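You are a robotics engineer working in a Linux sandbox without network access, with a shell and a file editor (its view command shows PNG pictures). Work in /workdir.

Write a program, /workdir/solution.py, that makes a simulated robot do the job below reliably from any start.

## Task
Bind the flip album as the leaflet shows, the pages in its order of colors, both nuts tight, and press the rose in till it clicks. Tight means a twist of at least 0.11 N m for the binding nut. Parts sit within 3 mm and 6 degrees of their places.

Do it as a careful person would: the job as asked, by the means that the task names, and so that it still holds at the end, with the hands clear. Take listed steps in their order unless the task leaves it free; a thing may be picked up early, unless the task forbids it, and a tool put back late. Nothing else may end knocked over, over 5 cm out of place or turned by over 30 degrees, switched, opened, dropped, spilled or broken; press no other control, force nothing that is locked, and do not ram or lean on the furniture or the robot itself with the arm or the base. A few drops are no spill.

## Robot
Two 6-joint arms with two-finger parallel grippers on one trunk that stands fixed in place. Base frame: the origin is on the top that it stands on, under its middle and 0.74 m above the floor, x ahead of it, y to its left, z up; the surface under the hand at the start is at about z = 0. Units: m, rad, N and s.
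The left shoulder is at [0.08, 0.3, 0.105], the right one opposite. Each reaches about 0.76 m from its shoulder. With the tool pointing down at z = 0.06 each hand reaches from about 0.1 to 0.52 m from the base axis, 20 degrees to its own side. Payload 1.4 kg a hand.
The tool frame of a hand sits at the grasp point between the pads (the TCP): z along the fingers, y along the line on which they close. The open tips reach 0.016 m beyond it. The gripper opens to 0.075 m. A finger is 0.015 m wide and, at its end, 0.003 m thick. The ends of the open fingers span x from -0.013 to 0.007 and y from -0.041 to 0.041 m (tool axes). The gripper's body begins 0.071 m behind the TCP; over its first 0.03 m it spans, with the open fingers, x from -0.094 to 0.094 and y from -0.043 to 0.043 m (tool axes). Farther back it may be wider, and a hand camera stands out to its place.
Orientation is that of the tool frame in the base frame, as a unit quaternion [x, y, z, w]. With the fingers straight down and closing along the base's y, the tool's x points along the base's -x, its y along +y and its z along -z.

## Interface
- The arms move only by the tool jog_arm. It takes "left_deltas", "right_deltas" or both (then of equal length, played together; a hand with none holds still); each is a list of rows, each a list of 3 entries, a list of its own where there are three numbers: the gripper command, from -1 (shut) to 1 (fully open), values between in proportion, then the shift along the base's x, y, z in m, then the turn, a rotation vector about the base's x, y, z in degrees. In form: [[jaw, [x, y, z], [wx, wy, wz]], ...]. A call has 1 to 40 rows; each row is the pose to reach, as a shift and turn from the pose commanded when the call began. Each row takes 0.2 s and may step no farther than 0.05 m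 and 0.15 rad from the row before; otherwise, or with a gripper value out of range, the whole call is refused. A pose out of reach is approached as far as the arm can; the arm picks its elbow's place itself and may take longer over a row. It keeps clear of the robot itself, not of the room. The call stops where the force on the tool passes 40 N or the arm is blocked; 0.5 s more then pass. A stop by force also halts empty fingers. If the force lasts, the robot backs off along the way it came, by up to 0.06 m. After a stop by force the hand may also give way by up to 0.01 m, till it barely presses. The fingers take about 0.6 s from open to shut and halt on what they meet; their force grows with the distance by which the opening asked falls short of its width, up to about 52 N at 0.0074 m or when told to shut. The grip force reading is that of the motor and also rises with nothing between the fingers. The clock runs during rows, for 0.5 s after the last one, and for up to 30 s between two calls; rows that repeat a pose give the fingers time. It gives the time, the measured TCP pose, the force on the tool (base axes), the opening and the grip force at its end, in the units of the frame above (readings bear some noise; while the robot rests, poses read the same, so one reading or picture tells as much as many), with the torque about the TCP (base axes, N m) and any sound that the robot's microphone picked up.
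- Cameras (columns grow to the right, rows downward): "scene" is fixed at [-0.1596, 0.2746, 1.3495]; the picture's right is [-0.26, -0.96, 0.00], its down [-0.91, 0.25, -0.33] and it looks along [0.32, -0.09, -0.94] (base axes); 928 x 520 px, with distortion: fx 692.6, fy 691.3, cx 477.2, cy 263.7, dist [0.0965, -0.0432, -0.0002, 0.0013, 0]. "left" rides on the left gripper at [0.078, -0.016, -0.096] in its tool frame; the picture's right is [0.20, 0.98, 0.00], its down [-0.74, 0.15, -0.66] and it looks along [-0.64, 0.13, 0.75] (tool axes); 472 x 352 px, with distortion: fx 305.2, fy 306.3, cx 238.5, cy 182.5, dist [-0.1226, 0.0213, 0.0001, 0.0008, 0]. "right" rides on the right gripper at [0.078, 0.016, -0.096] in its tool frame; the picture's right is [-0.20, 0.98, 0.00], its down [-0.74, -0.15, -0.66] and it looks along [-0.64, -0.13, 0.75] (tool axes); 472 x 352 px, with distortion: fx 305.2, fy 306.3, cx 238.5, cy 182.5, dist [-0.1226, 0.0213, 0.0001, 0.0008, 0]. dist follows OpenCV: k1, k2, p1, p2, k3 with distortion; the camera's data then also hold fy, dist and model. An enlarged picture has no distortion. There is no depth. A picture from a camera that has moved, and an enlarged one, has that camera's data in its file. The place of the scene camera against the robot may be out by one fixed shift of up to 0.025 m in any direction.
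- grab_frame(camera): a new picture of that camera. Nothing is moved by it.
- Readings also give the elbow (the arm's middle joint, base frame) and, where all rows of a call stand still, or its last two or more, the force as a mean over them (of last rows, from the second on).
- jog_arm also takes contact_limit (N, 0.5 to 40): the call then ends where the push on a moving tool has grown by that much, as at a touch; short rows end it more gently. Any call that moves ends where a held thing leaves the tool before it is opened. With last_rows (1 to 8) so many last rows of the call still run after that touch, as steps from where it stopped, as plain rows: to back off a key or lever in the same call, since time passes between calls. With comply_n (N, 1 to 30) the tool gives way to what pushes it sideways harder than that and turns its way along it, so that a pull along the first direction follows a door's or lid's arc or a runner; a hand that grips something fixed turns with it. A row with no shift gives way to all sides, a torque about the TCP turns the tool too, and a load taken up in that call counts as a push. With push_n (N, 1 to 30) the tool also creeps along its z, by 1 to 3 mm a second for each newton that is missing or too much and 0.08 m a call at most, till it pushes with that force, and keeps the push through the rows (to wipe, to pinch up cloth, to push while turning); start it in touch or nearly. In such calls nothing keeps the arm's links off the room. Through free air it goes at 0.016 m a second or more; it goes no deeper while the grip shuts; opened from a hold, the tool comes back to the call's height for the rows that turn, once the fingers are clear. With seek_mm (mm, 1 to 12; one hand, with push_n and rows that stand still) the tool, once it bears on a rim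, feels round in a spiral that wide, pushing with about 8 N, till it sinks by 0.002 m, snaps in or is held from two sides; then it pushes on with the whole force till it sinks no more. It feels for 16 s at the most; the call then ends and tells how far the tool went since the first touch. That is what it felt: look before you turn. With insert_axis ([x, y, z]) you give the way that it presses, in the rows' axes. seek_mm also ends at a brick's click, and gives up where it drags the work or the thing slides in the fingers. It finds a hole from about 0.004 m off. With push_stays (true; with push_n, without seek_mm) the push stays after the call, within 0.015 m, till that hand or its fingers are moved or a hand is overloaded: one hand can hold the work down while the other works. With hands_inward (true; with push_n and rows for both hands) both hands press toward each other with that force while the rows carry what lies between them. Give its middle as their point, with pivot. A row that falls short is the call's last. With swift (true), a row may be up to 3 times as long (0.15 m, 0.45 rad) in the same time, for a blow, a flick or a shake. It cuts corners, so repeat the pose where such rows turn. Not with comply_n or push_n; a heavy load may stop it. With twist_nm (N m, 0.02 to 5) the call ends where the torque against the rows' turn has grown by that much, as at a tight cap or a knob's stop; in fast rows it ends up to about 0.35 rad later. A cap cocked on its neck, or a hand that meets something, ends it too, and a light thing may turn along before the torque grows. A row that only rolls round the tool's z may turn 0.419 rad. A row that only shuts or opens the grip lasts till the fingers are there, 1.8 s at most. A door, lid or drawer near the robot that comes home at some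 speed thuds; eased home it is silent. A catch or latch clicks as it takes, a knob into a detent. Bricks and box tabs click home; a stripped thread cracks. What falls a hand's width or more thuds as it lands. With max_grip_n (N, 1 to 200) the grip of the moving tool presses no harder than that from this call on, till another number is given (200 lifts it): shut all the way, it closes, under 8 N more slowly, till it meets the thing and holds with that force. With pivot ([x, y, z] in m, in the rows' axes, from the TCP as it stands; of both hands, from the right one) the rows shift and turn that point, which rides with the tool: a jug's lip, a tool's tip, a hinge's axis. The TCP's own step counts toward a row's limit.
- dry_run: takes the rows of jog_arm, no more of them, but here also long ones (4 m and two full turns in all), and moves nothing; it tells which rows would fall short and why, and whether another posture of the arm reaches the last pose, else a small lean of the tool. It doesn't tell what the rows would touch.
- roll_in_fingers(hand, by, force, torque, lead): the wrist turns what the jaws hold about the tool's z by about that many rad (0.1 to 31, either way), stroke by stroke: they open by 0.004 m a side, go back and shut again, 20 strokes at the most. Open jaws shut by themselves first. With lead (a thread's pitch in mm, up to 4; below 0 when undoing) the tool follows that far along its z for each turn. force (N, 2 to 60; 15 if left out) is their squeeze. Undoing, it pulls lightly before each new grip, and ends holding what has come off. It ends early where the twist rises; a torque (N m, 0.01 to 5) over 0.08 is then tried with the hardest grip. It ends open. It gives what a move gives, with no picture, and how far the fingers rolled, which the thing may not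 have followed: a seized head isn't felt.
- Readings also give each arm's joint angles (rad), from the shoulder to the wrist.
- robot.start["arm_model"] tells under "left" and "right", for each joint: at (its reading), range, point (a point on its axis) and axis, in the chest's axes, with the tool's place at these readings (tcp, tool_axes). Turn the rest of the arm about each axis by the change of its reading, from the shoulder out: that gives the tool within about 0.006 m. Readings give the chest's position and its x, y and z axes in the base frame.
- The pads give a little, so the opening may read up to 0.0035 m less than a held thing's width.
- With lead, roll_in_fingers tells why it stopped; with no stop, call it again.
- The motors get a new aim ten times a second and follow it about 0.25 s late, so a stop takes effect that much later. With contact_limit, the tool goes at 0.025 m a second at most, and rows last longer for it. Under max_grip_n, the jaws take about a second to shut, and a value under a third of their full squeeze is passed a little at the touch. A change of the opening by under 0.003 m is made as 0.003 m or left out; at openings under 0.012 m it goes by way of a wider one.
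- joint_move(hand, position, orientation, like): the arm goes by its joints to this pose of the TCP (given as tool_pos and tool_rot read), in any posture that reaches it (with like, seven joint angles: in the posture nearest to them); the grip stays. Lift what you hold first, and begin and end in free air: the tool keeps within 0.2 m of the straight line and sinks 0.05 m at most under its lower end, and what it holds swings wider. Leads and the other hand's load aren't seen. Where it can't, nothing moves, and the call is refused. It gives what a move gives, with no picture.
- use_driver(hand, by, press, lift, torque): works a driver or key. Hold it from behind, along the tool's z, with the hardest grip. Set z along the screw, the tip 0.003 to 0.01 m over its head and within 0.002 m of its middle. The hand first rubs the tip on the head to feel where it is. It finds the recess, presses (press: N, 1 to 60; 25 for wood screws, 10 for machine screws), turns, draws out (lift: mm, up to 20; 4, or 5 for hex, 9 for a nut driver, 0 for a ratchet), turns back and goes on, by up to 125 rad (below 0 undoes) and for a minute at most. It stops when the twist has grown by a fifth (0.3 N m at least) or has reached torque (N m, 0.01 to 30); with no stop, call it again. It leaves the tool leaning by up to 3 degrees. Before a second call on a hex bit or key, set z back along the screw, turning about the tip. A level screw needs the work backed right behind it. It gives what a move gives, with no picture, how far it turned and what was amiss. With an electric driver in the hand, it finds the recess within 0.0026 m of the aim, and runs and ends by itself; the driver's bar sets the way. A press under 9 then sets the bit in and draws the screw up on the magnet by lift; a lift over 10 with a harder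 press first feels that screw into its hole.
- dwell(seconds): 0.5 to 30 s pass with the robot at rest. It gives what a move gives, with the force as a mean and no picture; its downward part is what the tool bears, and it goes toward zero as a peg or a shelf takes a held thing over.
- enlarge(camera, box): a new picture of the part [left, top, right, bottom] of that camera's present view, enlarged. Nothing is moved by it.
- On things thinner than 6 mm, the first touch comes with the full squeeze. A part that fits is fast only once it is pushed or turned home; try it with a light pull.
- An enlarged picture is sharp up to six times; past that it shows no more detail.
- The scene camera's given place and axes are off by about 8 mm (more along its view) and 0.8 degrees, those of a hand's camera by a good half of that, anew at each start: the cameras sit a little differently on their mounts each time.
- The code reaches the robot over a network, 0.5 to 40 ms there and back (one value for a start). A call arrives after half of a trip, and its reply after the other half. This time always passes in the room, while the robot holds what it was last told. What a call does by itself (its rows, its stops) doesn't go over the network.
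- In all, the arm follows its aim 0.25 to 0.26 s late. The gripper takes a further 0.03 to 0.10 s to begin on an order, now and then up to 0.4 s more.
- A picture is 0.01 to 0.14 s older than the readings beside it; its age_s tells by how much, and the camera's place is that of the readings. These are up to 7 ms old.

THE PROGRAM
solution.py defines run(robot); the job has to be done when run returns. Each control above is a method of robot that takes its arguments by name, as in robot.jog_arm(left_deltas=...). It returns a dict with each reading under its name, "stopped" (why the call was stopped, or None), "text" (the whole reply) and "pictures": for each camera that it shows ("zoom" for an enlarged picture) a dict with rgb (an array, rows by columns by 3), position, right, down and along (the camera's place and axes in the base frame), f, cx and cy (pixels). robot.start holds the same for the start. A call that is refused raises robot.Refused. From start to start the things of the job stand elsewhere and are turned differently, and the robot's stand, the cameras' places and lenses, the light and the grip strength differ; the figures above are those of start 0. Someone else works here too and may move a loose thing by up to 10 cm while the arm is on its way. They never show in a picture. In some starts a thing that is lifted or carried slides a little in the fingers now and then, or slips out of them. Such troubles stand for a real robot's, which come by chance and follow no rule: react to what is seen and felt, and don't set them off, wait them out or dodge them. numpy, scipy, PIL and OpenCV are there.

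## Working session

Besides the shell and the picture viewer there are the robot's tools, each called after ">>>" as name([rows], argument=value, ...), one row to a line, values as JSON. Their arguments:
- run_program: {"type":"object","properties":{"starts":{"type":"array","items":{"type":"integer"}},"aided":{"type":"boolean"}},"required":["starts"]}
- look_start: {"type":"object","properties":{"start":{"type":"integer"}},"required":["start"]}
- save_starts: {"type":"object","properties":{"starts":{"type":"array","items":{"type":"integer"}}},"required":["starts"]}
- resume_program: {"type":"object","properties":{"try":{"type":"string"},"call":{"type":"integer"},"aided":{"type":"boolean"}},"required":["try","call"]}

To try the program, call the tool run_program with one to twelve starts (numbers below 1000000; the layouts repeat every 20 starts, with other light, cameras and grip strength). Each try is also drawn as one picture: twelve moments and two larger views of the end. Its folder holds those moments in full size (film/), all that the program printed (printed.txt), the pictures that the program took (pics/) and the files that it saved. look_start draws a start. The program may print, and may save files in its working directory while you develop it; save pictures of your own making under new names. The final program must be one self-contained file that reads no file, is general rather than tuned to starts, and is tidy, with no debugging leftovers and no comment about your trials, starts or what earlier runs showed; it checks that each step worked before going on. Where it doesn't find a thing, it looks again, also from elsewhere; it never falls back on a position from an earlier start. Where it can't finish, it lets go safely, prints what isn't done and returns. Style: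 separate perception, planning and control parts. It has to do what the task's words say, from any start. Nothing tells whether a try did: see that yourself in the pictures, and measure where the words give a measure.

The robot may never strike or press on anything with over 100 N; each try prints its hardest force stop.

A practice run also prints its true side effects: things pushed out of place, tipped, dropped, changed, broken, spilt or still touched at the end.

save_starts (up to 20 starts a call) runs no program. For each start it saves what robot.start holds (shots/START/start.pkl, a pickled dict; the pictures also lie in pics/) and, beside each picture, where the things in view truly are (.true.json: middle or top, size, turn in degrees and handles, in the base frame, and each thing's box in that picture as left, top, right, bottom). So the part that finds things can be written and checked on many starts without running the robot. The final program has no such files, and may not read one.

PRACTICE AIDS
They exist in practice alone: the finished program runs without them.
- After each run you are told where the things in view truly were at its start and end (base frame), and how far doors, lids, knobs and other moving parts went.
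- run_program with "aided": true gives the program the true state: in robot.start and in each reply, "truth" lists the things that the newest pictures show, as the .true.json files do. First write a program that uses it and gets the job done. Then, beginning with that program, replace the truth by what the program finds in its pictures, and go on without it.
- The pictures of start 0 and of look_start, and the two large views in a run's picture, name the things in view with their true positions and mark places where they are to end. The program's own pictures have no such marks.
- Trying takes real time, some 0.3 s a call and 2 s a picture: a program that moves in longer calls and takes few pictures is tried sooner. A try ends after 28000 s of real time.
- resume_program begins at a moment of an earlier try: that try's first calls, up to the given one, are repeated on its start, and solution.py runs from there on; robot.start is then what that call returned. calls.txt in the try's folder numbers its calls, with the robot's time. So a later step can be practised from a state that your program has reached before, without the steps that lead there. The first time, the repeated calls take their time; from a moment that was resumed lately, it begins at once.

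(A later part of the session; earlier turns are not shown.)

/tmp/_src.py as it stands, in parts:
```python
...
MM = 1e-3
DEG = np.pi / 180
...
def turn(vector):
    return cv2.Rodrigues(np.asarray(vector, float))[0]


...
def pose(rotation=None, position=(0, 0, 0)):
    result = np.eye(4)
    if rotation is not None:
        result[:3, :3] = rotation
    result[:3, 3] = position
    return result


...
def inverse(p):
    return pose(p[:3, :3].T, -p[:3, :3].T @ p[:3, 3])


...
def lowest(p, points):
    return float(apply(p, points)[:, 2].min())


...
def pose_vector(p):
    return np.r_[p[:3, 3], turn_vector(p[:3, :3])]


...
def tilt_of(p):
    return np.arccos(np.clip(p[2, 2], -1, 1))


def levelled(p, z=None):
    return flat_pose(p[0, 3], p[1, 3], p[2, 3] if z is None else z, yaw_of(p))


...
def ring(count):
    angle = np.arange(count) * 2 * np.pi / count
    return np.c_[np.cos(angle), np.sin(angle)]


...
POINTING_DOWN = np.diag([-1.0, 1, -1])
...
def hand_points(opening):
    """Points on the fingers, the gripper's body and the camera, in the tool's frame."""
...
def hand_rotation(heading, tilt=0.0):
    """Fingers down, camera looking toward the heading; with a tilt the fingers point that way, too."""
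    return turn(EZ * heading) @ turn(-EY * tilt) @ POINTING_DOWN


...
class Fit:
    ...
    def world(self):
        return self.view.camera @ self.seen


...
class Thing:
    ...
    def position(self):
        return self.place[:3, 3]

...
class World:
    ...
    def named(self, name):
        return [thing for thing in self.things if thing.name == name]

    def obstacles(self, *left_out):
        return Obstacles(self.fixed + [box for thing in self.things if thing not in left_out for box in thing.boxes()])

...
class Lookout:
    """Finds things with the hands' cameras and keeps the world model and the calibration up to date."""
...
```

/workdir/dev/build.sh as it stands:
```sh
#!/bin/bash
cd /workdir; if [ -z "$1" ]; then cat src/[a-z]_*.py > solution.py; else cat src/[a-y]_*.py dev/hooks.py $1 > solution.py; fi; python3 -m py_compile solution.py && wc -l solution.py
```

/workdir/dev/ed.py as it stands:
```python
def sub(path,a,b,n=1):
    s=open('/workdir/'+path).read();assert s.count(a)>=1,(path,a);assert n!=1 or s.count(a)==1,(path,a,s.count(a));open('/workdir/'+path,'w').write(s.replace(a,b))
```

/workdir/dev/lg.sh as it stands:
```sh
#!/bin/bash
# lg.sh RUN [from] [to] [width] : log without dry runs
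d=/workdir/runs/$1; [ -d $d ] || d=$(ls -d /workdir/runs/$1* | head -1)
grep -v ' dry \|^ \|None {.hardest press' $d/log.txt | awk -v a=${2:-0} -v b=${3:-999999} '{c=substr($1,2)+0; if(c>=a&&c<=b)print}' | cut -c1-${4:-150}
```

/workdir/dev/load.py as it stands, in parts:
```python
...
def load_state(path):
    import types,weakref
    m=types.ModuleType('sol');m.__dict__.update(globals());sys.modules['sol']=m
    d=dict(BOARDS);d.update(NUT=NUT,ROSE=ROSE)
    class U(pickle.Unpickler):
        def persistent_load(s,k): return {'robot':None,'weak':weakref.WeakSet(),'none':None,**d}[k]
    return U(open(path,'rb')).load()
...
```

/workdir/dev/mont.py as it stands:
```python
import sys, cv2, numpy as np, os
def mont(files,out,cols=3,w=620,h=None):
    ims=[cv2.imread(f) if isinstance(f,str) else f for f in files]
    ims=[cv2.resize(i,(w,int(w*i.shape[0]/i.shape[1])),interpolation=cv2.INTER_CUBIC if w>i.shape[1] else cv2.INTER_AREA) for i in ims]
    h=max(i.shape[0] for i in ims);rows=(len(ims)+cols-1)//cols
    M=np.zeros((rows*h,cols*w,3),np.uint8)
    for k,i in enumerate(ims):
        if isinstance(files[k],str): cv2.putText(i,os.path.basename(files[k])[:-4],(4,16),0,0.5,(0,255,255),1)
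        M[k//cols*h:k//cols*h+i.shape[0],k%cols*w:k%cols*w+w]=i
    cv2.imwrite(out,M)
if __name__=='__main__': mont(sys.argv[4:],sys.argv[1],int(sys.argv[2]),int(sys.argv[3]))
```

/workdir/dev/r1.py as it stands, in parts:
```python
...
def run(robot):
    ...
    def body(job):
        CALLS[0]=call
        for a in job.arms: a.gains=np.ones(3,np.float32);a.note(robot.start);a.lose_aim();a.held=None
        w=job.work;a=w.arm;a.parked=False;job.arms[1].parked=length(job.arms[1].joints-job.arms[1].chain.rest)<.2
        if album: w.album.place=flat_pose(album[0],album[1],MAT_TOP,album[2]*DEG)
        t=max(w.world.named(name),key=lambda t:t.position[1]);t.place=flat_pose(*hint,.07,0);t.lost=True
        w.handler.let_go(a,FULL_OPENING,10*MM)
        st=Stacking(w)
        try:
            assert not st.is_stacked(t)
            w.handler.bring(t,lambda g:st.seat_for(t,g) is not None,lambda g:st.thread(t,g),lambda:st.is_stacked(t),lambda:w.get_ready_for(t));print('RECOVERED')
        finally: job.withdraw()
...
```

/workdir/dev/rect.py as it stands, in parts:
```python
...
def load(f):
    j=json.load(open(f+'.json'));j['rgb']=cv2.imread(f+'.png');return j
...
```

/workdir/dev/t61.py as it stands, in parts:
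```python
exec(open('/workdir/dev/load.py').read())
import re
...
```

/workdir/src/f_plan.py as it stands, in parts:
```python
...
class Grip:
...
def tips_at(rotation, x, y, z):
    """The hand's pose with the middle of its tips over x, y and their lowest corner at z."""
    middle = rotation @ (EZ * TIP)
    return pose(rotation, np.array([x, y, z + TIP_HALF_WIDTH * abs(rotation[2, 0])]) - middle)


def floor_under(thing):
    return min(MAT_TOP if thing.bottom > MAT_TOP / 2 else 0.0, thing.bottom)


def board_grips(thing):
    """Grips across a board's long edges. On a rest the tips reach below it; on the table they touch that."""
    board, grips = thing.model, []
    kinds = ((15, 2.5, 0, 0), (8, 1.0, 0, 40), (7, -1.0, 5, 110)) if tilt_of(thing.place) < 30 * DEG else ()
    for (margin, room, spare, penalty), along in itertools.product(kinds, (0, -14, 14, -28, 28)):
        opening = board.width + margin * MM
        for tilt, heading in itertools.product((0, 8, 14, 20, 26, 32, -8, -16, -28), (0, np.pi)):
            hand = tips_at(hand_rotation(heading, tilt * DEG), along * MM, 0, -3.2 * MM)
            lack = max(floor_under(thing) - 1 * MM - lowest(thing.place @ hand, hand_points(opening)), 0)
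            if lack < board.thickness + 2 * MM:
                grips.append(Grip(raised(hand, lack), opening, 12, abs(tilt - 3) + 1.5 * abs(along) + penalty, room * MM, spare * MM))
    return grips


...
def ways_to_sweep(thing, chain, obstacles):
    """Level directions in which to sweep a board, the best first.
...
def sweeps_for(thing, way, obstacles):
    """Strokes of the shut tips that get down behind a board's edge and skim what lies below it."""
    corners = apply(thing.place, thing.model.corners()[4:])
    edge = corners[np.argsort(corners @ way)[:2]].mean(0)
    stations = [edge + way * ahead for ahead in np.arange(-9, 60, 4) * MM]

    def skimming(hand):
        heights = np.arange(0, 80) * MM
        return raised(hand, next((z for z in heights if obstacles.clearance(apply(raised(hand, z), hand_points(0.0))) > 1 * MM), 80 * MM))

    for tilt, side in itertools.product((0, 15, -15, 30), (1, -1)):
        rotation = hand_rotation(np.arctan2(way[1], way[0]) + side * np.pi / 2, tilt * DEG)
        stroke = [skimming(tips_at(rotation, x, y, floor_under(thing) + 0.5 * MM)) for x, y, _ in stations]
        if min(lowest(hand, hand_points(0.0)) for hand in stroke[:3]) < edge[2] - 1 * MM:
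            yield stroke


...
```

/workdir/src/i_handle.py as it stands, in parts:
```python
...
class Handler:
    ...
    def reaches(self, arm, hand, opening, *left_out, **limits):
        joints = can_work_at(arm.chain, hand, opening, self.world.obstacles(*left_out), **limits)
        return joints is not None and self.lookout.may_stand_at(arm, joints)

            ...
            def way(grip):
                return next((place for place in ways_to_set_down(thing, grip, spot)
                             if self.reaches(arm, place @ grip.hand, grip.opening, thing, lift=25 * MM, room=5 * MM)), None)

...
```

```bash
cd /workdir; sed -i "s/a.gains=np.ones(3,np.float32);/a.gains=getattr(a,'gains',np.ones(3,np.float32));/" dev/r1.py; dev/build.sh dev/r1.py
```

```text
2755 solution.py
```

>>> resume_program(try="060_start175", call=559, aided=true)

```text
start 175: the program ran to its end; ended at 824 s after 116 calls; force stops 0; side effects: none; picture: runs/061_start175/film.png
truly, at the start (base frame, m): back cover middle [0.222, 0.134, 0.033], turned 149.0 degrees; spacer strip middle [0.39, 0.207, 0.017], turned 1.0 degrees; album page middle [0.299, -0.07, 0.019], turned -89.0 degrees; spacer strip middle [0.39, 0.164, 0.017], turned 1.0 degrees; album page middle [0.207, 0.299, 0.019], turned -89.0 degrees; spacer strip middle [0.391, 0.121, 0.017], turned 1.0 degrees; album page middle [0.385, -0.069, 0.019], turned -89.0 degrees; spacer strip middle [0.392, 0.078, 0.017], turned 1.0 degrees; album page middle [0.379, 0.301, 0.019], turned -89.0 degrees; spacer strip middle [0.392, 0.035, 0.017], turned 1.0 degrees; album page middle [0.213, -0.071, 0.017], turned -89.0 degrees; front cover middle [0.293, 0.304, 0.017], turned -89.0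 degrees; binding nut middle [0.337, -0.177, 0.015], turned 13.0 degrees; binding nut middle [0.022, -0.109, 0.009], turned 41.0 degrees; paper rose middle [0.303, 0.418, 0.016], turned 142.0 degrees; page rest middle [0.293, 0.304, 0.011], turned -89.0 degrees
truly, at the end (base frame, m): back cover middle [0.224, 0.125, 0.033], turned -138.0 degrees; album page middle [0.221, 0.123, 0.017], turned -138.0 degrees; spacer strip middle [0.238, 0.11, 0.019], turned 42.0 degrees; album page middle [0.221, 0.122, 0.024], turned -138.0 degrees; spacer strip middle [0.237, 0.11, 0.026], turned -138.0 degrees; album page middle [0.221, 0.122, 0.031], turned -138.0 degrees; spacer strip middle [0.237, 0.11, 0.033], turned -138.0 degrees; album page middle [0.221, 0.122, 0.038], turned -138.0 degrees; spacer strip middle [0.237, 0.11, 0.04], turned -138.0 degrees; album page middle [0.221, 0.123, 0.043], turned -138.0 degrees; front cover middle [0.224, 0.125, 0.047], turned -138.0 degrees; binding nut middle [0.337, -0.177, 0.015], turned 13.0 degrees; binding nut middle [0.022, -0.109, 0.009], turned 41.0 degrees; paper rose middle [0.303, 0.418, 0.016], turned 142.0 degrees; page rest middle [0.293, 0.304, 0.011], turned -89.0 degrees; spacer rest middle [0.391, 0.121, 0.011], turned -89.0 degrees
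case 060_start175
RECOVERED
```

>>> resume_program(try="060_start172", call=548, aided=true)

```text
start 172: the program ran to its end; ended at 900 s after 260 calls; force stops 0; side effects: none; picture: runs/062_start172/film.png
truly, at the start (base frame, m): back cover middle [0.278, 0.164, 0.033], turned -72.0 degrees; spacer strip middle [0.443, 0.248, 0.017], turned -1.0 degrees; album page middle [0.342, -0.025, 0.019], turned -91.0 degrees; spacer strip middle [0.442, 0.205, 0.017], turned -1.0 degrees; album page middle [0.264, 0.347, 0.019], turned -91.0 degrees; spacer strip middle [0.441, 0.162, 0.017], turned -1.0 degrees; album page middle [0.428, -0.027, 0.019], turned -91.0 degrees; spacer strip middle [0.44, 0.119, 0.017], turned -1.0 degrees; album page middle [0.436, 0.343, 0.019], turned -91.0 degrees; spacer strip middle [0.439, 0.076, 0.017], turned -1.0 degrees; album page middle [0.256, -0.023, 0.017], turned -91.0 degrees; front cover middle [0.35, 0.349, 0.017], turned -91.0 degrees; paper rose middle [0.336, 0.432, 0.016], turned -133.0 degrees; page rest middle [0.35, 0.349, 0.011], turned -91.0 degrees; spacer rest middle [0.441, 0.162, 0.011], turned -91.0 degrees; project board middle [0.481, 0.161, 0.003], turned -91.0 degrees
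truly, at the end (base frame, m): back cover middle [0.261, 0.404, 0.033], turned 3.0 degrees; spacer strip middle [0.26, 0.425, 0.012], turned 3.0 degrees; album page middle [0.113, 0.546, 0.004], turned 91.0 degrees; album page middle [0.113, 0.546, 0.011], turned 91.0 degrees; album page middle [0.113, 0.546, 0.018], turned 91.0 degrees; spacer strip middle [0.238, 0.19, 0.008], turned -118.0 degrees; album page middle [0.459, 0.445, 0.019], turned -101.0 degrees; spacer strip middle [0.439, 0.076, 0.017], turned -1.0 degrees; album page middle [0.256, -0.023, 0.017], turned -91.0 degrees; front cover middle [0.382, 0.492, 0.017], turned -118.0 degrees; paper rose middle [0.368, 0.549, 0.015], turned -76.0 degrees; spacer rest middle [0.441, 0.162, 0.011], turned -91.0 degrees; project board middle [0.481, 0.161, 0.003], turned -91.0 degrees; page rest middle [0.375, 0.466, 0.011], turned -101.0 degrees; rose holder middle [0.331, 0.538, 0.013], turned -94.0 degrees; leaflet middle [0.661, 0.157, 0.139], turned -91.0 degrees
case 060_start172
ift
    self.lookout.locate(thing)
    ~~~~~~~~~~~~~~~~~~~^^^^^^^
  File "solution.py", line 1828, in locate
    raise Unfinished(f"cannot find the {thing.name}")
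sol.Unfinished: cannot find the back
```

>>> resume_program(try="060_start171", call=572, aided=true)

```text
start 171: the program ran to its end; ended at 846 s after 102 calls; force stops 0; side effects: none; picture: runs/063_start171/film.png
truly, at the start (base frame, m): back cover middle [0.176, 0.191, 0.031], turned -28.0 degrees; spacer strip middle [0.446, 0.251, 0.017], turned -1.0 degrees; album page middle [0.345, -0.021, 0.019], turned -91.0 degrees; spacer strip middle [0.445, 0.208, 0.017], turned -1.0 degrees; album page middle [0.268, 0.351, 0.019], turned -91.0 degrees; spacer strip middle [0.444, 0.165, 0.017], turned -1.0 degrees; album page middle [0.431, -0.023, 0.019], turned -91.0 degrees; spacer strip middle [0.443, 0.122, 0.017], turned -1.0 degrees; album page middle [0.44, 0.346, 0.019], turned -91.0 degrees; spacer strip middle [0.442, 0.079, 0.017], turned -1.0 degrees; album page middle [0.259, -0.019, 0.017], turned -91.0 degrees; front cover middle [0.354, 0.353, 0.017], turned -91.0 degrees; paper rose middle [0.218, 0.46, 0.016], turned -35.0 degrees; page rest middle [0.354, 0.353, 0.011], turned -91.0 degrees; spacer rest middle [0.444, 0.165, 0.011], turned -91.0 degrees; project board middle [0.484, 0.164, 0.003], turned -91.0 degrees
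truly, at the end (base frame, m): back cover middle [0.277, 0.173, 0.033], turned -121.0 degrees; spacer strip middle [0.294, 0.163, 0.012], turned -121.0 degrees; album page middle [0.275, 0.17, 0.018], turned -121.0 degrees; spacer strip middle [0.294, 0.163, 0.019], turned 59.0 degrees; album page middle [0.275, 0.17, 0.025], turned -121.0 degrees; spacer strip middle [0.294, 0.163, 0.026], turned -121.0 degrees; album page middle [0.274, 0.17, 0.032], turned -121.0 degrees; spacer strip middle [0.294, 0.163, 0.033], turned 59.0 degrees; album page middle [0.274, 0.169, 0.039], turned -121.0 degrees; spacer strip middle [0.442, 0.079, 0.017], turned -1.0 degrees; album page middle [0.259, -0.019, 0.017], turned -91.0 degrees; front cover middle [0.354, 0.353, 0.017], turned -91.0 degrees; binding nut middle [0.201, -0.19, 0.015], turned 76.0 degrees; paper rose middle [0.218, 0.46, 0.016], turned -35.0 degrees; page rest middle [0.354, 0.353, 0.011], turned -91.0 degrees; spacer rest middle [0.444, 0.165, 0.011], turned -91.0 degrees
case 060_start171
RECOVERED
```

>>> resume_program(try="060_start170", call=485, aided=true)

```text
start 170: the program ran to its end; ended at 736 s after 122 calls; force stops 0; side effects: none; picture: runs/064_start170/film.png
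truly, at the start (base frame, m): back cover middle [0.18, 0.143, 0.032], turned 148.0 degrees; spacer strip middle [0.435, 0.256, 0.017], turned 0.0 degrees; album page middle [0.34, -0.019, 0.019], turned -90.0 degrees; spacer strip middle [0.435, 0.213, 0.017], turned 0.0 degrees; album page middle [0.254, 0.351, 0.019], turned -90.0 degrees; spacer strip middle [0.435, 0.17, 0.017], turned 0.0 degrees; album page middle [0.426, -0.019, 0.019], turned -90.0 degrees; spacer strip middle [0.435, 0.127, 0.017], turned 0.0 degrees; album page middle [0.426, 0.351, 0.019], turned -90.0 degrees; spacer strip middle [0.435, 0.084, 0.017], turned 0.0 degrees; album page middle [0.254, -0.019, 0.017], turned -90.0 degrees; front cover middle [0.34, 0.355, 0.017], turned -90.0 degrees; binding nut middle [0.205, -0.211, 0.015], turned -21.0 degrees; binding nut middle [0.141, -0.092, 0.009], turned -31.0 degrees; paper rose middle [0.224, 0.481, 0.016], turned -125.0 degrees; page rest middle [0.34, 0.355, 0.011], turned -90.0 degrees
truly, at the end (base frame, m): back cover middle [0.268, 0.174, 0.033], turned -119.0 degrees; spacer strip middle [0.285, 0.164, 0.012], turned 61.0 degrees; album page middle [0.266, 0.171, 0.018], turned -119.0 degrees; spacer strip middle [0.285, 0.164, 0.019], turned 61.0 degrees; album page middle [0.266, 0.17, 0.025], turned -119.0 degrees; spacer strip middle [0.285, 0.165, 0.026], turned 61.0 degrees; album page middle [0.266, 0.17, 0.032], turned -119.0 degrees; spacer strip middle [0.435, 0.127, 0.017], turned 0.0 degrees; album page middle [0.426, 0.351, 0.019], turned -90.0 degrees; spacer strip middle [0.435, 0.084, 0.017], turned 0.0 degrees; album page middle [0.254, -0.019, 0.017], turned -90.0 degrees; front cover middle [0.34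, 0.355, 0.017], turned -90.0 degrees; binding nut middle [0.205, -0.211, 0.015], turned -21.0 degrees; binding nut middle [0.141, -0.092, 0.009], turned -31.0 degrees; paper rose middle [0.224, 0.481, 0.016], turned -125.0 degrees; page rest middle [0.34, 0.355, 0.011], turned -90.0 degrees
case 060_start170
RECOVERED
```

```bash
cd /workdir; dev/lg.sh 062_start172 0 99999 170 | grep -v 'layer .* 0\.[0-4]\|layer .* 0 0 ' | head -50
```

```text
c554 sight back 0.9527 279 (-1.8 0.1 0.2 | -0.1 0.1 0.3) 6.161 0.1885
c559 spotted spacer [0.2258 0.1856 0.0048] [-1.3 -1 56.8]
c571 sweep from [0.2662 0.2476 0.0207] (-0.2 -0.4 -2.6 | 0.0 -0.0 -0.1) [21, 44, 44, 44, 44, 44, 44, 44, 44, 44, 44, 44, 44, 44, 44, 44, 44, 44]
c572 swept [0.229 0.1907 0.0437] [1.7 0.2 1] (2.6 1.5 -1.6 | -0.1 -0.1 0.3) None
c578 spotted spacer [0.2254 0.1849 0.0053] [-1.3 -0.3 56.3]
c592 sweep from [0.1844 0.1233 0.0213] (-0.9 -1.1 -2.1 | 0.4 -0.0 0.1) [21, 28, 43, 43, 43, 43, 43, 43, 43, 43, 43, 43, 43, 43, 43, 43, 43, 43]
c593 swept [0.2216 0.1803 0.0433] [2 -2.1 1.2] (1.0 0.1 -0.2 | -0.1 0.1 -0.1) None
c599 spotted spacer [0.2251 0.1852 0.0059] [-1.1 -0 56.1]
c607 sight back 0.8597 325 (2.7 -0.0 -0.1 | -0.2 0.3 1.5) 5.92 0.3106
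c612 grip back 113 0.0558 12.5 (-0.3 -0.5 -6.3 | 0.1 -0.1 -0.2)
c613 held 0.5115 193 (1.3 0.3 0.1 | 0.9 -0.9 0.9)
c613 held 0.6078 183 (2.4 -0.7 0.3 | -1.3 -0.4 0.6)
c614 rearrange back left [0.1 0.54 0] 0 0
c618 held 0.5637 189 (-0.1 1.0 -0.5 | 1.8 0.6 0.1)
c618 held 0.5727 190 (-0.1 0.9 -0.4 | 1.7 0.6 0.1)
c669 !! jog_arm None {'left hand out of reach, approached as far as the arm can': "row 10 (row 10: the arm would meet the robot's body; short by 0.007 m and 0.052 rad)"}
c808 Traceback (most recent call last):
sol.Unfinished: cannot find the back
```

```bash
cd /workdir; grep -h ' grip back' runs/0[4-6]*/log.txt | awk '{print $4,$9}' | sort -k2 -n | awk '{printf "%s:%s ",$1,$2}'; echo; for r in 061_start175 063_start171 064_start170; do echo $r; dev/lg.sh $r 0 99999 150 | grep 'sweep\|swept\|spotted\|rearr'; done
```

```text
134:-7.2 113:-6.3 3:-6.1 11:-5.6 11:-5.4 3:-5.2 3:-5.2 3:-5.2 11:-5.0 3:-4.9 3:-4.9 3:-4.8 3:-4.7 3:-4.6 3:-4.4 3:-4.4 3:-4.0 3:-4.0 3:-3.8 3:-3.8 3:-3.8 3:-3.8 3:-3.7 3:-3.7 3:-3.7 3:-3.7 3:-3.7 3:-3.6 3:-3.6 3:-3.6 3:-3.5 3:-3.5 3:-3.5 3:-3.5 3:-3.5 3:-3.5 3:-3.5 3:-3.4 3:-3.4 3:-3.4 3:-3.4 3:-3.4 3:-3.4 3:-3.3 3:-3.3 3:-3.3 3:-3.3 3:-3.3 3:-3.3 3:-3.2 3:-3.2 3:-3.2 3:-3.2 3:-3.2 3:-3.2 3:-3.2 3:-3.2 113:-3.1 3:-3.1 3:-3.1 3:-3.1 3:-3.1 11:-3.0 3:-3.0 3:-3.0 3:-3.0 3:-3.0 3:-3.0 3:-3.0 3:-3.0 3:-2.9 3:-2.9 3:-2.9 3:-2.9 3:-2.9 3:-2.7 3:-2.5 3:-2.4 3:-2.4 3:-2.3 3:-2.2 3:-2.2 3:-2.2 3:-2.1 3:-2.1 3:-2.1 3:-2.0 3:-2.0 3:-1.9 3:-1.9 3:-1.9 3:-1.9 3:-1.8 
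061_start175
c570 spotted front [0.2063 0.1729 0.021] [18 -42.9 -130.7]
c594 sweep from [0.258 0.2258 0.0202] (-0.5 0.1 -3.4 | 0.0 -0.2 -0.2) [20, 20, 20, 20, 20, 28, 45, 46, 46, 46, 46, 46, 46, 46, 46, 46, 46, 46]
c595 swept [0.2089 0.1788 0.0462] [4.9 -2.3 0.9] (0.9 2.9 -0.2 | -0.8 0.5 0.2) None
c601 spotted front [0.1871 0.1818 0.006] [-0.6 0.3 -148.7]
c631 rearrange front left [0.4 0.4 0.006] 0 0
c644 spotted front [0.4008 0.4009 0.0061] [-0.4866 -0.0902 -0.1259]
063_start171
c588 spotted blue [0.3025 0.2085 0.0486] [19.8 -30 -109.9]
c596 sweep from [0.3316 0.1961 0.0515] (-0.6 0.6 -0.2 | -0.1 -0.3 0.2) [52, 66, 76, 76, 76, 60, 52, 52, 52, 52, 52, 52, 52, 52, 52, 54, 54, 38]
c597 swept [0.269 0.2227 0.0375] [1.3 -1 15.9] (5.1 14.8 -19.0 | -4.0 2.0 -0.0) None
c601 spotted blue [0.2925 0.2167 0.0345] [0.3 -0.4 -115.4]
c623 rearrange blue left [0.14 0.52 0] 0 0
c638 spotted blue [0.1404 0.5157 0.0016] [1.3 -0.6 -90]
064_start170
c496 spotted green [0.2513 0.1786 0.0281] [0.3 -0.3 -119.3]
c512 rearrange green left [0.12 0.52 0] 0 0
c528 spotted green [0.1212 0.5179 0.0024] [0.5 0.5 90.4]
c553 spotted green [0.2147 0.427 0.0075] [0.7 0.3 14.1]
```

```bash
cd /workdir; for d in runs/0[3-6]*_start*; do [ -f $d/log.txt ] || continue; grep -q 'checkpoint surveyed' $d/log.txt || continue; awk -v d=$(basename $d) '/checkpoint stack the pink/{s=1} /checkpoint/{t=$4" "$5" "$6} /LETGO/{inj=1} s&&/ grip back/{print d,inj?"inj":"",t,$0}' $d/log.txt; done | cut -c1-150; echo; echo moved things:; for d in runs/046* runs/059*; do awk -v d=$(basename $d) '/checkpoint/{t=$4" "$5" "$6;sb=0} /SETBACK|rearrange/{sb=1} !sb&&/spotted/{print d,t,$0}' $d/log.txt; done | cut -c1-130
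```

```text
039_start10  press the rose c906 grip back 3 0.0563 13.2 (0.2 -0.6 -3.0 | -0.3 0.0 -0.2)
040_start14  press the rose c1009 grip back 3 0.056 14.4 (-0.1 1.5 -3.1 | 0.2 -0.1 -0.1)
060_start171 inj stack the green c474 grip back 3 0.056 10.8 (0.1 0.5 -3.8 | -0.2 0.0 -0.1)
060_start172 inj stack the spacer c595 grip back 113 0.0558 12.2 (0.2 0.6 -3.1 | -0.6 -0.1 0.0)
060_start175 inj stack the front c614 grip back 134 0.0556 16.2 (-0.1 -0.4 -7.2 | 0.3 0.0 -0.2)
060_start180 inj stack the spacer c527 grip back 3 0.0558 8 (0.2 0.2 -1.9 | 0.1 0.2 0.0)
060_start180 inj stack the spacer c640 grip back 3 0.0558 10.3 (-0.0 0.7 -2.2 | 0.1 0.0 -0.2)
060_start180 inj stack the spacer c664 grip back 3 0.0561 9.6 (1.0 -1.0 -2.0 | 0.0 0.3 0.0)
060_start180 inj stack the spacer c714 grip back 3 0.0558 9.3 (-0.9 0.4 -1.8 | -0.3 0.0 0.1)
060_start180 inj stack the spacer c908 grip back 3 0.0558 8.5 (0.6 -1.4 -2.1 | 0.3 0.2 -0.1)
060_start180 inj stack the spacer c932 grip back 3 0.0558 10.1 (0.2 -1.4 -2.3 | -0.0 -0.1 -0.4)
060_start180 inj stack the spacer c956 grip back 3 0.0558 10.8 (-0.3 -1.8 -2.2 | 0.6 -0.1 0.3)
060_start180 inj stack the spacer c980 grip back 3 0.0558 9.8 (-0.3 -0.3 -2.0 | 0.3 -0.1 -0.2)
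060_start180 inj stack the spacer c1004 grip back 3 0.0558 10.7 (0.3 -1.0 -1.9 | 0.2 0.2 0.0)
060_start180 inj stack the spacer c1028 grip back 3 0.0558 10.6 (0.8 -0.7 -1.9 | -0.0 0.2 0.0)
060_start180 inj stack the spacer c1056 grip back 3 0.0558 9.6 (-0.2 -0.9 -2.4 | 0.2 -0.1 -0.2)
060_start180 inj stack the spacer c1082 grip back 3 0.0558 9.6 (0.1 -0.2 -2.5 | 0.1 -0.1 0.1)
060_start180 inj stack the spacer c1106 grip back 3 0.0558 9.8 (0.1 -1.4 -2.2 | 0.2 0.2 0.2)
060_start180 inj stack the spacer c1130 grip back 3 0.0558 9.5 (0.2 -0.9 -2.1 | 0.2 -0.1 -0.0)
060_start181 inj stack the spacer c495 grip back 3 0.056 11 (0.4 -0.1 -3.0 | -0.1 -0.2 0.1)
060_start181 inj stack the spacer c529 grip back 3 0.0558 10.5 (-0.5 0.7 -2.9 | -0.2 -0.1 -0.1)

moved things:
046_start102 find the parts c72 spotted yellow [0.2306 0.3585 0.0178] [-0.8 0.2 -88.4]
046_start106 find the parts c76 spotted back [0.1682 0.1912 0.007] [3.8 -1.7 -153.1]
059_start144 find the parts c85 spotted back [0.1356 0.1791 0.0051] [-0.3 -1.8 19.4]
059_start146 find the parts c85 spotted back [0.1689 0.1912 0.0072] [4.1 -1.6 -153.3]
```

```bash
cd /workdir; python3 - <<'E'
exec(open('/workdir/dev/ed.py').read())
sub('src/f_plan.py','''    """Strokes of the shut tips that get down behind a board's edge and skim what lies below it."""
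''','''    """Strokes of the shut tips that get down behind a board's edge and skim what lies below it, the longest push first."""
''')
sub('src/f_plan.py','''    for tilt, side in itertools.product((0, 15, -15, 30), (1, -1)):
        rotation = hand_rotation(np.arctan2(way[1], way[0]) + side * np.pi / 2, tilt * DEG)
        stroke = [skimming(tips_at(rotation, x, y, floor_under(thing) + 0.5 * MM)) for x, y, _ in stations]
        if min(lowest(hand, hand_points(0.0)) for hand in stroke[:3]) < edge[2] - 1 * MM:
            yield stroke
''','''    def push(stroke):
        return np.cumprod([lowest(hand, hand_points(0.0)) < edge[2] - 1 * MM for hand in stroke[2:]]).sum()

    rotations = [hand_rotation(np.arctan2(way[1], way[0]) + side * np.pi / 2, tilt * DEG) for tilt in (0, 15, -15, 30) for side in (1, -1)]
    strokes = [[skimming(tips_at(rotation, x, y, floor_under(thing) + 0.5 * MM)) for x, y, _ in stations] for rotation in rotations]
    return sorted((stroke for stroke in strokes if push(stroke) > 3), key=push, reverse=True)
''')
sub('src/f_plan.py','''    """Grips across a board's long edges. On a rest the tips reach below it; on the table they touch that."""
    board, grips = thing.model, []
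    kinds = ((15, 2.5, 0, 0), (8, 1.0, 0, 40), (7, -1.0, 5, 110)) if tilt_of(thing.place) < 30 * DEG else ()
    for (margin, room, spare, penalty), along in itertools.product(kinds, (0, -14, 14, -28, 28)):
''','''    """Grips across a board's long edges. On a rest the tips reach below it; on the table they touch that.

    The album takes no cramped grip, which might stop short of the back cover and pull the pages off.
    """
    board, grips = thing.model, []
    kinds = [(15, 2.5, 0, 0), (8, 1.0, 0, 40)] + [(7, -1.0, 5, 110)] * (not isinstance(thing, Album) or len(thing.layers) == 1)
    for (margin, room, spare, penalty), along in itertools.product(kinds * (tilt_of(thing.place) < 30 * DEG), (0, -14, 14, -28, 28)):
''')
E
python3 - <<'E'
import re
s=open('/workdir/src/f_plan.py').read()
s=s.replace("itertools.product(kinds * (tilt_of(thing.place) < 30 * DEG), (0, -14, 14, -28, 28))","itertools.product(kinds, (0, -14, 14, -28, 28))")
s=s.replace("""    board, grips = thing.model, []
    kinds = [(15""","""    if tilt_of(thing.place) > 30 * DEG:
        return []
    board, grips = thing.model, []
    kinds = [(15""")
open('/workdir/src/f_plan.py','w').write(s)
E
dev/build.sh dev/r1.py
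```

```text
2761 solution.py
```

>>> resume_program(try="060_start172", call=548, aided=true)

```text
start 172: the program ran to its end; ended at 680 s after 26 calls; force stops 0; side effects: none; picture: runs/065_start172/film.png
truly, at the start (base frame, m): back cover middle [0.278, 0.164, 0.033], turned -72.0 degrees; spacer strip middle [0.443, 0.248, 0.017], turned -1.0 degrees; album page middle [0.342, -0.025, 0.019], turned -91.0 degrees; spacer strip middle [0.442, 0.205, 0.017], turned -1.0 degrees; album page middle [0.264, 0.347, 0.019], turned -91.0 degrees; spacer strip middle [0.441, 0.162, 0.017], turned -1.0 degrees; album page middle [0.428, -0.027, 0.019], turned -91.0 degrees; spacer strip middle [0.44, 0.119, 0.017], turned -1.0 degrees; album page middle [0.436, 0.343, 0.019], turned -91.0 degrees; spacer strip middle [0.439, 0.076, 0.017], turned -1.0 degrees; album page middle [0.256, -0.023, 0.017], turned -91.0 degrees; front cover middle [0.35, 0.349, 0.017], turned -91.0 degrees; paper rose middle [0.336, 0.432, 0.016], turned -133.0 degrees; page rest middle [0.35, 0.349, 0.011], turned -91.0 degrees; spacer rest middle [0.441, 0.162, 0.011], turned -91.0 degrees; project board middle [0.481, 0.161, 0.003], turned -91.0 degrees
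truly, at the end (base frame, m): back cover middle [0.276, 0.166, 0.033], turned -123.0 degrees; spacer strip middle [0.293, 0.154, 0.012], turned -123.0 degrees; album page middle [0.273, 0.163, 0.018], turned -123.0 degrees; spacer strip middle [0.293, 0.155, 0.019], turned -124.0 degrees; album page middle [0.273, 0.163, 0.025], turned -124.0 degrees; spacer strip middle [0.293, 0.155, 0.026], turned -124.0 degrees; album page middle [0.274, 0.163, 0.032], turned -124.0 degrees; spacer strip middle [0.241, 0.187, 0.008], turned -123.0 degrees; album page middle [0.436, 0.343, 0.019], turned -91.0 degrees; spacer strip middle [0.439, 0.076, 0.017], turned -1.0 degrees; album page middle [0.256, -0.023, 0.017], turned -91.0 degrees; front cover middle [0.35, 0.349, 0.017], turned -91.0 degrees; binding nut middle [0.313, -0.169, 0.015], turned -33.0 degrees; paper rose middle [0.336, 0.432, 0.016], turned -133.0 degrees; page rest middle [0.35, 0.349, 0.011], turned -91.0 degrees; spacer rest middle [0.441, 0.162, 0.011], turned -91.0 degrees
case 060_start172
ing)
    ~~~~~~~~~~~~~~~~~~~~~~^^^^^^^
  File "solution.py", line 2111, in rearrange
    raise Unfinished(f"no way to take hold of the {thing.name}")
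sol.Unfinished: no way to take hold of the spacer
```

>>> resume_program(try="060_start175", call=559, aided=true)

```text
start 175: the program ran to its end; ended at 880 s after 605 calls; force stops 0; side effects: none; picture: runs/066_start175/film.png
truly, at the start (base frame, m): back cover middle [0.222, 0.134, 0.033], turned 149.0 degrees; spacer strip middle [0.39, 0.207, 0.017], turned 1.0 degrees; album page middle [0.299, -0.07, 0.019], turned -89.0 degrees; spacer strip middle [0.39, 0.164, 0.017], turned 1.0 degrees; album page middle [0.207, 0.299, 0.019], turned -89.0 degrees; spacer strip middle [0.391, 0.121, 0.017], turned 1.0 degrees; album page middle [0.385, -0.069, 0.019], turned -89.0 degrees; spacer strip middle [0.392, 0.078, 0.017], turned 1.0 degrees; album page middle [0.379, 0.301, 0.019], turned -89.0 degrees; spacer strip middle [0.392, 0.035, 0.017], turned 1.0 degrees; album page middle [0.213, -0.071, 0.017], turned -89.0 degrees; front cover middle [0.293, 0.304, 0.017], turned -89.0 degrees; binding nut middle [0.337, -0.177, 0.015], turned 13.0 degrees; binding nut middle [0.022, -0.109, 0.009], turned 41.0 degrees; paper rose middle [0.303, 0.418, 0.016], turned 142.0 degrees; page rest middle [0.293, 0.304, 0.011], turned -89.0 degrees
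truly, at the end (base frame, m): back cover middle [0.227, 0.12, 0.033], turned -138.0 degrees; album page middle [0.224, 0.118, 0.017], turned -137.0 degrees; spacer strip middle [0.24, 0.106, 0.019], turned 42.0 degrees; album page middle [0.224, 0.117, 0.024], turned -137.0 degrees; spacer strip middle [0.24, 0.106, 0.026], turned -138.0 degrees; album page middle [0.224, 0.118, 0.031], turned -138.0 degrees; spacer strip middle [0.24, 0.105, 0.033], turned -138.0 degrees; album page middle [0.224, 0.117, 0.038], turned -138.0 degrees; spacer strip middle [0.241, 0.106, 0.04], turned -138.0 degrees; album page middle [0.224, 0.117, 0.043], turned -138.0 degrees; front cover middle [0.226, 0.12, 0.047], turned -138.0 degrees; binding nut middle [0.337, -0.177, 0.015], turned 13.0 degrees; binding nut middle [0.022, -0.109, 0.009], turned 41.0 degrees; paper rose middle [0.303, 0.418, 0.016], turned 142.0 degrees; page rest middle [0.293, 0.304, 0.011], turned -89.0 degrees; spacer rest middle [0.391, 0.121, 0.011], turned -89.0 degrees
case 060_start175
RECOVERED
```

>>> resume_program(try="060_start171", call=572, aided=true)

```text
start 171: the program ran to its end; ended at 891 s after 164 calls; force stops 0; side effects: none; picture: runs/067_start171/film.png
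truly, at the start (base frame, m): back cover middle [0.176, 0.191, 0.031], turned -28.0 degrees; spacer strip middle [0.446, 0.251, 0.017], turned -1.0 degrees; album page middle [0.345, -0.021, 0.019], turned -91.0 degrees; spacer strip middle [0.445, 0.208, 0.017], turned -1.0 degrees; album page middle [0.268, 0.351, 0.019], turned -91.0 degrees; spacer strip middle [0.444, 0.165, 0.017], turned -1.0 degrees; album page middle [0.431, -0.023, 0.019], turned -91.0 degrees; spacer strip middle [0.443, 0.122, 0.017], turned -1.0 degrees; album page middle [0.44, 0.346, 0.019], turned -91.0 degrees; spacer strip middle [0.442, 0.079, 0.017], turned -1.0 degrees; album page middle [0.259, -0.019, 0.017], turned -91.0 degrees; front cover middle [0.354, 0.353, 0.017], turned -91.0 degrees; paper rose middle [0.218, 0.46, 0.016], turned -35.0 degrees; page rest middle [0.354, 0.353, 0.011], turned -91.0 degrees; spacer rest middle [0.444, 0.165, 0.011], turned -91.0 degrees; project board middle [0.484, 0.164, 0.003], turned -91.0 degrees
truly, at the end (base frame, m): back cover middle [0.277, 0.17, 0.033], turned -121.0 degrees; spacer strip middle [0.294, 0.159, 0.012], turned -121.0 degrees; album page middle [0.275, 0.166, 0.018], turned -121.0 degrees; spacer strip middle [0.294, 0.159, 0.019], turned 59.0 degrees; album page middle [0.275, 0.166, 0.025], turned -121.0 degrees; spacer strip middle [0.294, 0.159, 0.026], turned -121.0 degrees; album page middle [0.275, 0.166, 0.032], turned -121.0 degrees; spacer strip middle [0.294, 0.16, 0.033], turned 59.0 degrees; album page middle [0.275, 0.166, 0.039], turned -121.0 degrees; spacer strip middle [0.442, 0.079, 0.017], turned -1.0 degrees; album page middle [0.259, -0.019, 0.017], turned -91.0 degrees; front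 cover middle [0.354, 0.352, 0.017], turned -91.0 degrees; paper rose middle [0.218, 0.46, 0.016], turned -35.0 degrees; page rest middle [0.354, 0.352, 0.011], turned -91.0 degrees; spacer rest middle [0.444, 0.165, 0.011], turned -91.0 degrees; project board middle [0.484, 0.164, 0.003], turned -91.0 degrees
case 060_start171
RECOVERED
```

>>> resume_program(try="060_start180", call=354, aided=true)

```text
start 180: the program ran to its end; ended at 545 s after 92 calls; force stops 0; side effects: none; picture: runs/068_start180/film.png
truly, at the start (base frame, m): back cover middle [0.164, 0.191, 0.031], turned 152.0 degrees; spacer strip middle [0.435, 0.306, 0.017], turned 0.0 degrees; album page middle [0.34, 0.031, 0.019], turned -90.0 degrees; spacer strip middle [0.435, 0.263, 0.017], turned 0.0 degrees; album page middle [0.254, 0.401, 0.019], turned -90.0 degrees; spacer strip middle [0.435, 0.22, 0.017], turned 0.0 degrees; album page middle [0.426, 0.031, 0.019], turned -90.0 degrees; spacer strip middle [0.435, 0.177, 0.017], turned 0.0 degrees; album page middle [0.426, 0.401, 0.019], turned -90.0 degrees; spacer strip middle [0.435, 0.134, 0.017], turned 0.0 degrees; album page middle [0.254, 0.031, 0.017], turned -90.0 degrees; front cover middle [0.34, 0.405, 0.017], turned -90.0 degrees; binding nut middle [0.365, -0.126, 0.015], turned -45.0 degrees; binding nut middle [0.336, -0.183, 0.01], turned 19.0 degrees; paper rose middle [0.207, 0.57, 0.016], turned 97.0 degrees; spacer rest middle [0.435, 0.22, 0.011], turned -90.0 degrees
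truly, at the end (base frame, m): back cover middle [0.266, 0.224, 0.033], turned -112.0 degrees; spacer strip middle [0.285, 0.216, 0.012], turned 68.0 degrees; album page middle [0.264, 0.221, 0.018], turned -112.0 degrees; spacer strip middle [0.285, 0.217, 0.019], turned -112.0 degrees; album page middle [0.264, 0.221, 0.025], turned -112.0 degrees; spacer strip middle [0.285, 0.217, 0.026], turned 68.0 degrees; album page middle [0.426, 0.031, 0.019], turned -90.0 degrees; spacer strip middle [0.435, 0.177, 0.017], turned 0.0 degrees; album page middle [0.426, 0.401, 0.019], turned -90.0 degrees; spacer strip middle [0.435, 0.134, 0.017], turned 0.0 degrees; album page middle [0.254, 0.031, 0.017], turned -90.0 degrees; front cover middle [0.34, 0.405, 0.017], turned -90.0 degrees; binding nut middle [0.365, -0.126, 0.015], turned -45.0 degrees; binding nut middle [0.336, -0.183, 0.01], turned 19.0 degrees; paper rose middle [0.207, 0.57, 0.016], turned 97.0 degrees; spacer rest middle [0.435, 0.22, 0.011], turned -90.0 degrees
case 060_start180
RECOVERED
```

>>> resume_program(try="047_start120", call=390, aided=true)

```text
start 120: the program ran to its end; ended at 520 s after 21 calls; force stops 0; side effects: none; picture: runs/069_start120/film.png
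truly, at the start (base frame, m): back cover middle [0.164, 0.191, 0.031], turned 152.0 degrees; spacer strip middle [0.435, 0.306, 0.017], turned 0.0 degrees; album page middle [0.34, 0.031, 0.019], turned -90.0 degrees; spacer strip middle [0.435, 0.263, 0.017], turned 0.0 degrees; album page middle [0.254, 0.401, 0.019], turned -90.0 degrees; spacer strip middle [0.435, 0.22, 0.017], turned 0.0 degrees; album page middle [0.426, 0.031, 0.019], turned -90.0 degrees; spacer strip middle [0.435, 0.177, 0.017], turned 0.0 degrees; album page middle [0.426, 0.401, 0.019], turned -90.0 degrees; spacer strip middle [0.435, 0.134, 0.017], turned 0.0 degrees; album page middle [0.254, 0.031, 0.017], turned -90.0 degrees; front cover middle [0.34, 0.405, 0.017], turned -90.0 degrees; binding nut middle [0.365, -0.126, 0.015], turned -45.0 degrees; binding nut middle [0.336, -0.183, 0.01], turned 19.0 degrees; paper rose middle [0.207, 0.57, 0.016], turned 97.0 degrees; spacer rest middle [0.435, 0.22, 0.011], turned -90.0 degrees
truly, at the end (base frame, m): back cover middle [0.268, 0.224, 0.033], turned -111.0 degrees; album page middle [0.267, 0.22, 0.018], turned -111.0 degrees; spacer strip middle [0.288, 0.216, 0.019], turned -111.0 degrees; album page middle [0.266, 0.22, 0.025], turned -111.0 degrees; spacer strip middle [0.287, 0.216, 0.026], turned -111.0 degrees; album page middle [0.267, 0.22, 0.032], turned -111.0 degrees; spacer strip middle [0.287, 0.216, 0.033], turned -111.0 degrees; album page middle [0.234, 0.237, 0.027], turned -111.0 degrees; spacer strip middle [0.435, 0.134, 0.017], turned 0.0 degrees; album page middle [0.254, 0.031, 0.017], turned -90.0 degrees; front cover middle [0.34, 0.405, 0.017], turned -90.0 degrees; binding nut middle [0.365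, -0.126, 0.015], turned -45.0 degrees; binding nut middle [0.336, -0.183, 0.01], turned 19.0 degrees; paper rose middle [0.207, 0.57, 0.016], turned 97.0 degrees; spacer rest middle [0.435, 0.22, 0.011], turned -90.0 degrees; project board middle [0.475, 0.22, 0.003], turned -90.0 degrees
case 047_start120
thing)
    ~~~~~~~~~~~~~~~~~~~~~~^^^^^^^
  File "solution.py", line 2111, in rearrange
    raise Unfinished(f"no way to take hold of the {thing.name}")
sol.Unfinished: no way to take hold of the blue
```

>>> resume_program(try="047_start127", call=312, aided=true)

```text
start 127: the program ran to its end; ended at 605 s after 163 calls; force stops 0; side effects: none; picture: runs/070_start127/film.png
truly, at the start (base frame, m): spacer strip middle [0.424, 0.26, 0.017], turned 0.0 degrees; album page middle [0.328, -0.015, 0.019], turned -90.0 degrees; spacer strip middle [0.424, 0.217, 0.017], turned 0.0 degrees; album page middle [0.243, 0.355, 0.019], turned -90.0 degrees; spacer strip middle [0.424, 0.174, 0.017], turned 0.0 degrees; album page middle [0.414, -0.015, 0.019], turned -90.0 degrees; spacer strip middle [0.424, 0.131, 0.017], turned 0.0 degrees; album page middle [0.415, 0.355, 0.019], turned -90.0 degrees; spacer strip middle [0.424, 0.088, 0.017], turned 0.0 degrees; album page middle [0.242, -0.015, 0.017], turned -90.0 degrees; front cover middle [0.329, 0.359, 0.017], turned -90.0 degrees; binding nut middle [0.381, -0.146, 0.015], turned -55.0 degrees; binding nut middle [0.185, -0.165, 0.015], turned -35.0 degrees; paper rose middle [0.493, 0.383, 0.016], turned -131.0 degrees; page rest middle [0.329, 0.359, 0.011], turned -90.0 degrees; spacer rest middle [0.424, 0.174, 0.011], turned -90.0 degrees
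truly, at the end (base frame, m): back cover middle [0.261, 0.175, 0.033], turned -125.0 degrees; spacer strip middle [0.277, 0.163, 0.012], turned 55.0 degrees; album page middle [0.259, 0.171, 0.018], turned -125.0 degrees; spacer strip middle [0.278, 0.163, 0.019], turned 55.0 degrees; album page middle [0.259, 0.171, 0.025], turned -125.0 degrees; spacer strip middle [0.424, 0.174, 0.017], turned 0.0 degrees; album page middle [0.414, -0.015, 0.018], turned -90.0 degrees; spacer strip middle [0.424, 0.131, 0.017], turned 0.0 degrees; album page middle [0.415, 0.355, 0.018], turned -90.0 degrees; spacer strip middle [0.424, 0.088, 0.017], turned 0.0 degrees; album page middle [0.242, -0.015, 0.016], turned -90.0 degrees; front cover middle [0.329, 0.359, 0.017], turned -90.0 degrees; binding nut middle [0.381, -0.146, 0.015], turned -55.0 degrees; binding nut middle [0.185, -0.165, 0.015], turned -35.0 degrees; paper rose middle [0.493, 0.383, 0.016], turned -131.0 degrees; page rest middle [0.329, 0.359, 0.01], turned -90.0 degrees
case 047_start127
RECOVERED
```

```bash
cd /workdir; for r in 065_start172 069_start120 066_start175 067_start171 070_start127; do echo $r; dev/lg.sh $r 0 99999 160 | grep 'sweep\|swept\|spotted\|rearr'; grep -c ' dry ' runs/$r/log.txt; done; cat > dev/t63.py <<'E'
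exec(open('/workdir/dev/load.py').read())
def say(*a): pass
Lookout.may_stand_at=lambda *a:True
for st,name,p,r in (('060_start172/state_535','spacer',(0.2258,0.1856,0.0048),(-1.3,-1,56.8)),('047_start120/state_379','blue',eval(sys.argv[1]),eval(sys.argv[2]))):
    job=load_state('runs/%s.pkl'%st);w=job.work;t=max(w.world.named(name),key=lambda t:t.position[1]);t.place=pose(turn(np.array(r)*DEG),p)
    print(name,'rel',pose_vector(inverse(w.album.place)@t.place)*np.repeat([1e3,1/DEG],3),'top',w.album.top)
    ob=w.world.obstacles(t);ch=w.arm.chain
    print('slopes',np.c_[ring(4),np.zeros(4)]@levelled(t.place)[:3,:3].T@t.place[:3,2])
    for way in ways_to_sweep(t,ch,ob):
        S=sweeps_for(t,way,ob);print(' way',way,len(S))
        for s in S: print('    ',[round(lowest(h,hand_points(0.))*1e3) for h in s],[int(w.handler.reaches(w.arm,h,0.,t,room=0)) for h in s[::2]],round(tilt_of(s[0]@pose(POINTING_DOWN))/DEG))
E
```

```text
065_start172
c559 spotted spacer [0.2259 0.1856 0.0049] [-1.1 -1.8 57.3]
2
069_start120
c406 spotted blue [0.2307 0.2438 0.0243] [29 -41.4 -104.1]
0
066_start175
c570 spotted front [0.2062 0.1732 0.022] [17.9 -44.6 -130.4]
c594 sweep from [0.2582 0.2259 0.0213] (-0.5 0.7 -2.3 | 0.2 -0.4 0.2) [21, 21, 21, 21, 21, 28, 38, 38, 38, 38, 38, 38, 38, 38, 38, 38, 38, 45]
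c595 swept [0.2089 0.1791 0.0453] [0.6 1 -2.9] (-1.5 4.5 -1.8 | -1.5 -0.1 -0.1) None
c601 spotted front [0.1798 0.1986 0.0057] [-0.6 1 -164.7]
c1092 rearrange front left [0.4 0.4 0.006] 8 0
c1104 spotted front [0.4004 0.4015 0.0058] [-0.4554 -0.3147 0.3553]
c1107 spotted back [0.2088 0.0955 0.0063] [-0.3 0.3 -126.1]
409
067_start171
c588 spotted blue [0.3026 0.2089 0.0485] [19.6 -29.8 -109.8]
c594 sweep from [0.3318 0.1966 0.0515] (-0.8 0.5 -0.3 | -0.1 -0.1 -0.0) [52, 66, 76, 76, 76, 66, 52, 52, 52, 52, 52, 52, 52, 52, 52, 54, 54, 38]
c595 swept [0.2691 0.223 0.0375] [2.3 -0.9 12.6] (2.7 3.8 -12.1 | -0.5 0.9 0.1) None
c599 spotted blue [0.2634 0.2286 0.0212] [19.9 -36.7 -118.6]
c608 sweep from [0.2889 0.2121 0.0529] (0.8 -0.9 0.2 | 0.1 0.1 -0.2) [53, 53, 53, 53, 53, 44, 22, 22, 22, 22, 22, 22, 22, 22, 22, 22, 22, 22]
c609 swept [0.2318 0.2491 0.0219] [-0.1 -1.9 3.6] (2.4 31.3 -16.1 | -8.0 1.1 1.4) None
c615 spotted blue [0.2516 0.2365 0.0055] [-0.1 -0.1 -120.8]
c681 rearrange blue left [0.1 0.5 0] 0 0
c696 spotted blue [0.1012 0.4979 0.0018] [0.9 0.1 0.1]
1
070_start127
c324 spotted yellow [0.2123 0.197 0.0143] [10.2 -19.2 -123]
c335 sweep from [0.241 0.1775 0.0382] (-0.7 -0.4 -0.2 | 0.0 -0.3 0.2) [38, 38, 38, 38, 38, 38, 22, 22, 22, 22, 22, 22, 22, 22, 22, 22, 22, 22]
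c336 swept [0.1847 0.2156 0.0222] [3.1 -1.6 2] (-0.8 25.9 -10.0 | -6.2 0.5 0.2) None
c342 spotted yellow [0.1992 0.2061 0.0057] [0.1 -0.7 -123.6]
c356 sweep from [0.1582 0.1445 0.0217] (-0.7 0.3 -4.6 | -0.2 -0.3 -0.1) [22, 22, 22, 22, 22, 22, 22, 22, 22, 22, 22, 22, 22, 22, 22, 22, 22, 22]
c357 swept [0.1958 0.2011 0.0217] [-0.8 -2.1 3.5] (-0.4 -11.5 -5.1 | 3.8 -0.4 -0.1) None
c363 spotted yellow [0.219 0.2432 0.0062] [0.1 -0.4 -120]
c384 rearrange yellow left [0.08 0.54 0] 0 0
c399 spotted yellow [0.0806 0.5416 0.0012] [0.8 -0.4 -89.9]
c427 spotted yellow [0.1953 0.4722 0.0067] [0.3 -0.2 -99.1]
c448 spotted yellow [0.1957 0.472 0.0067] [0.3 -0.5 -99.3]
3
```

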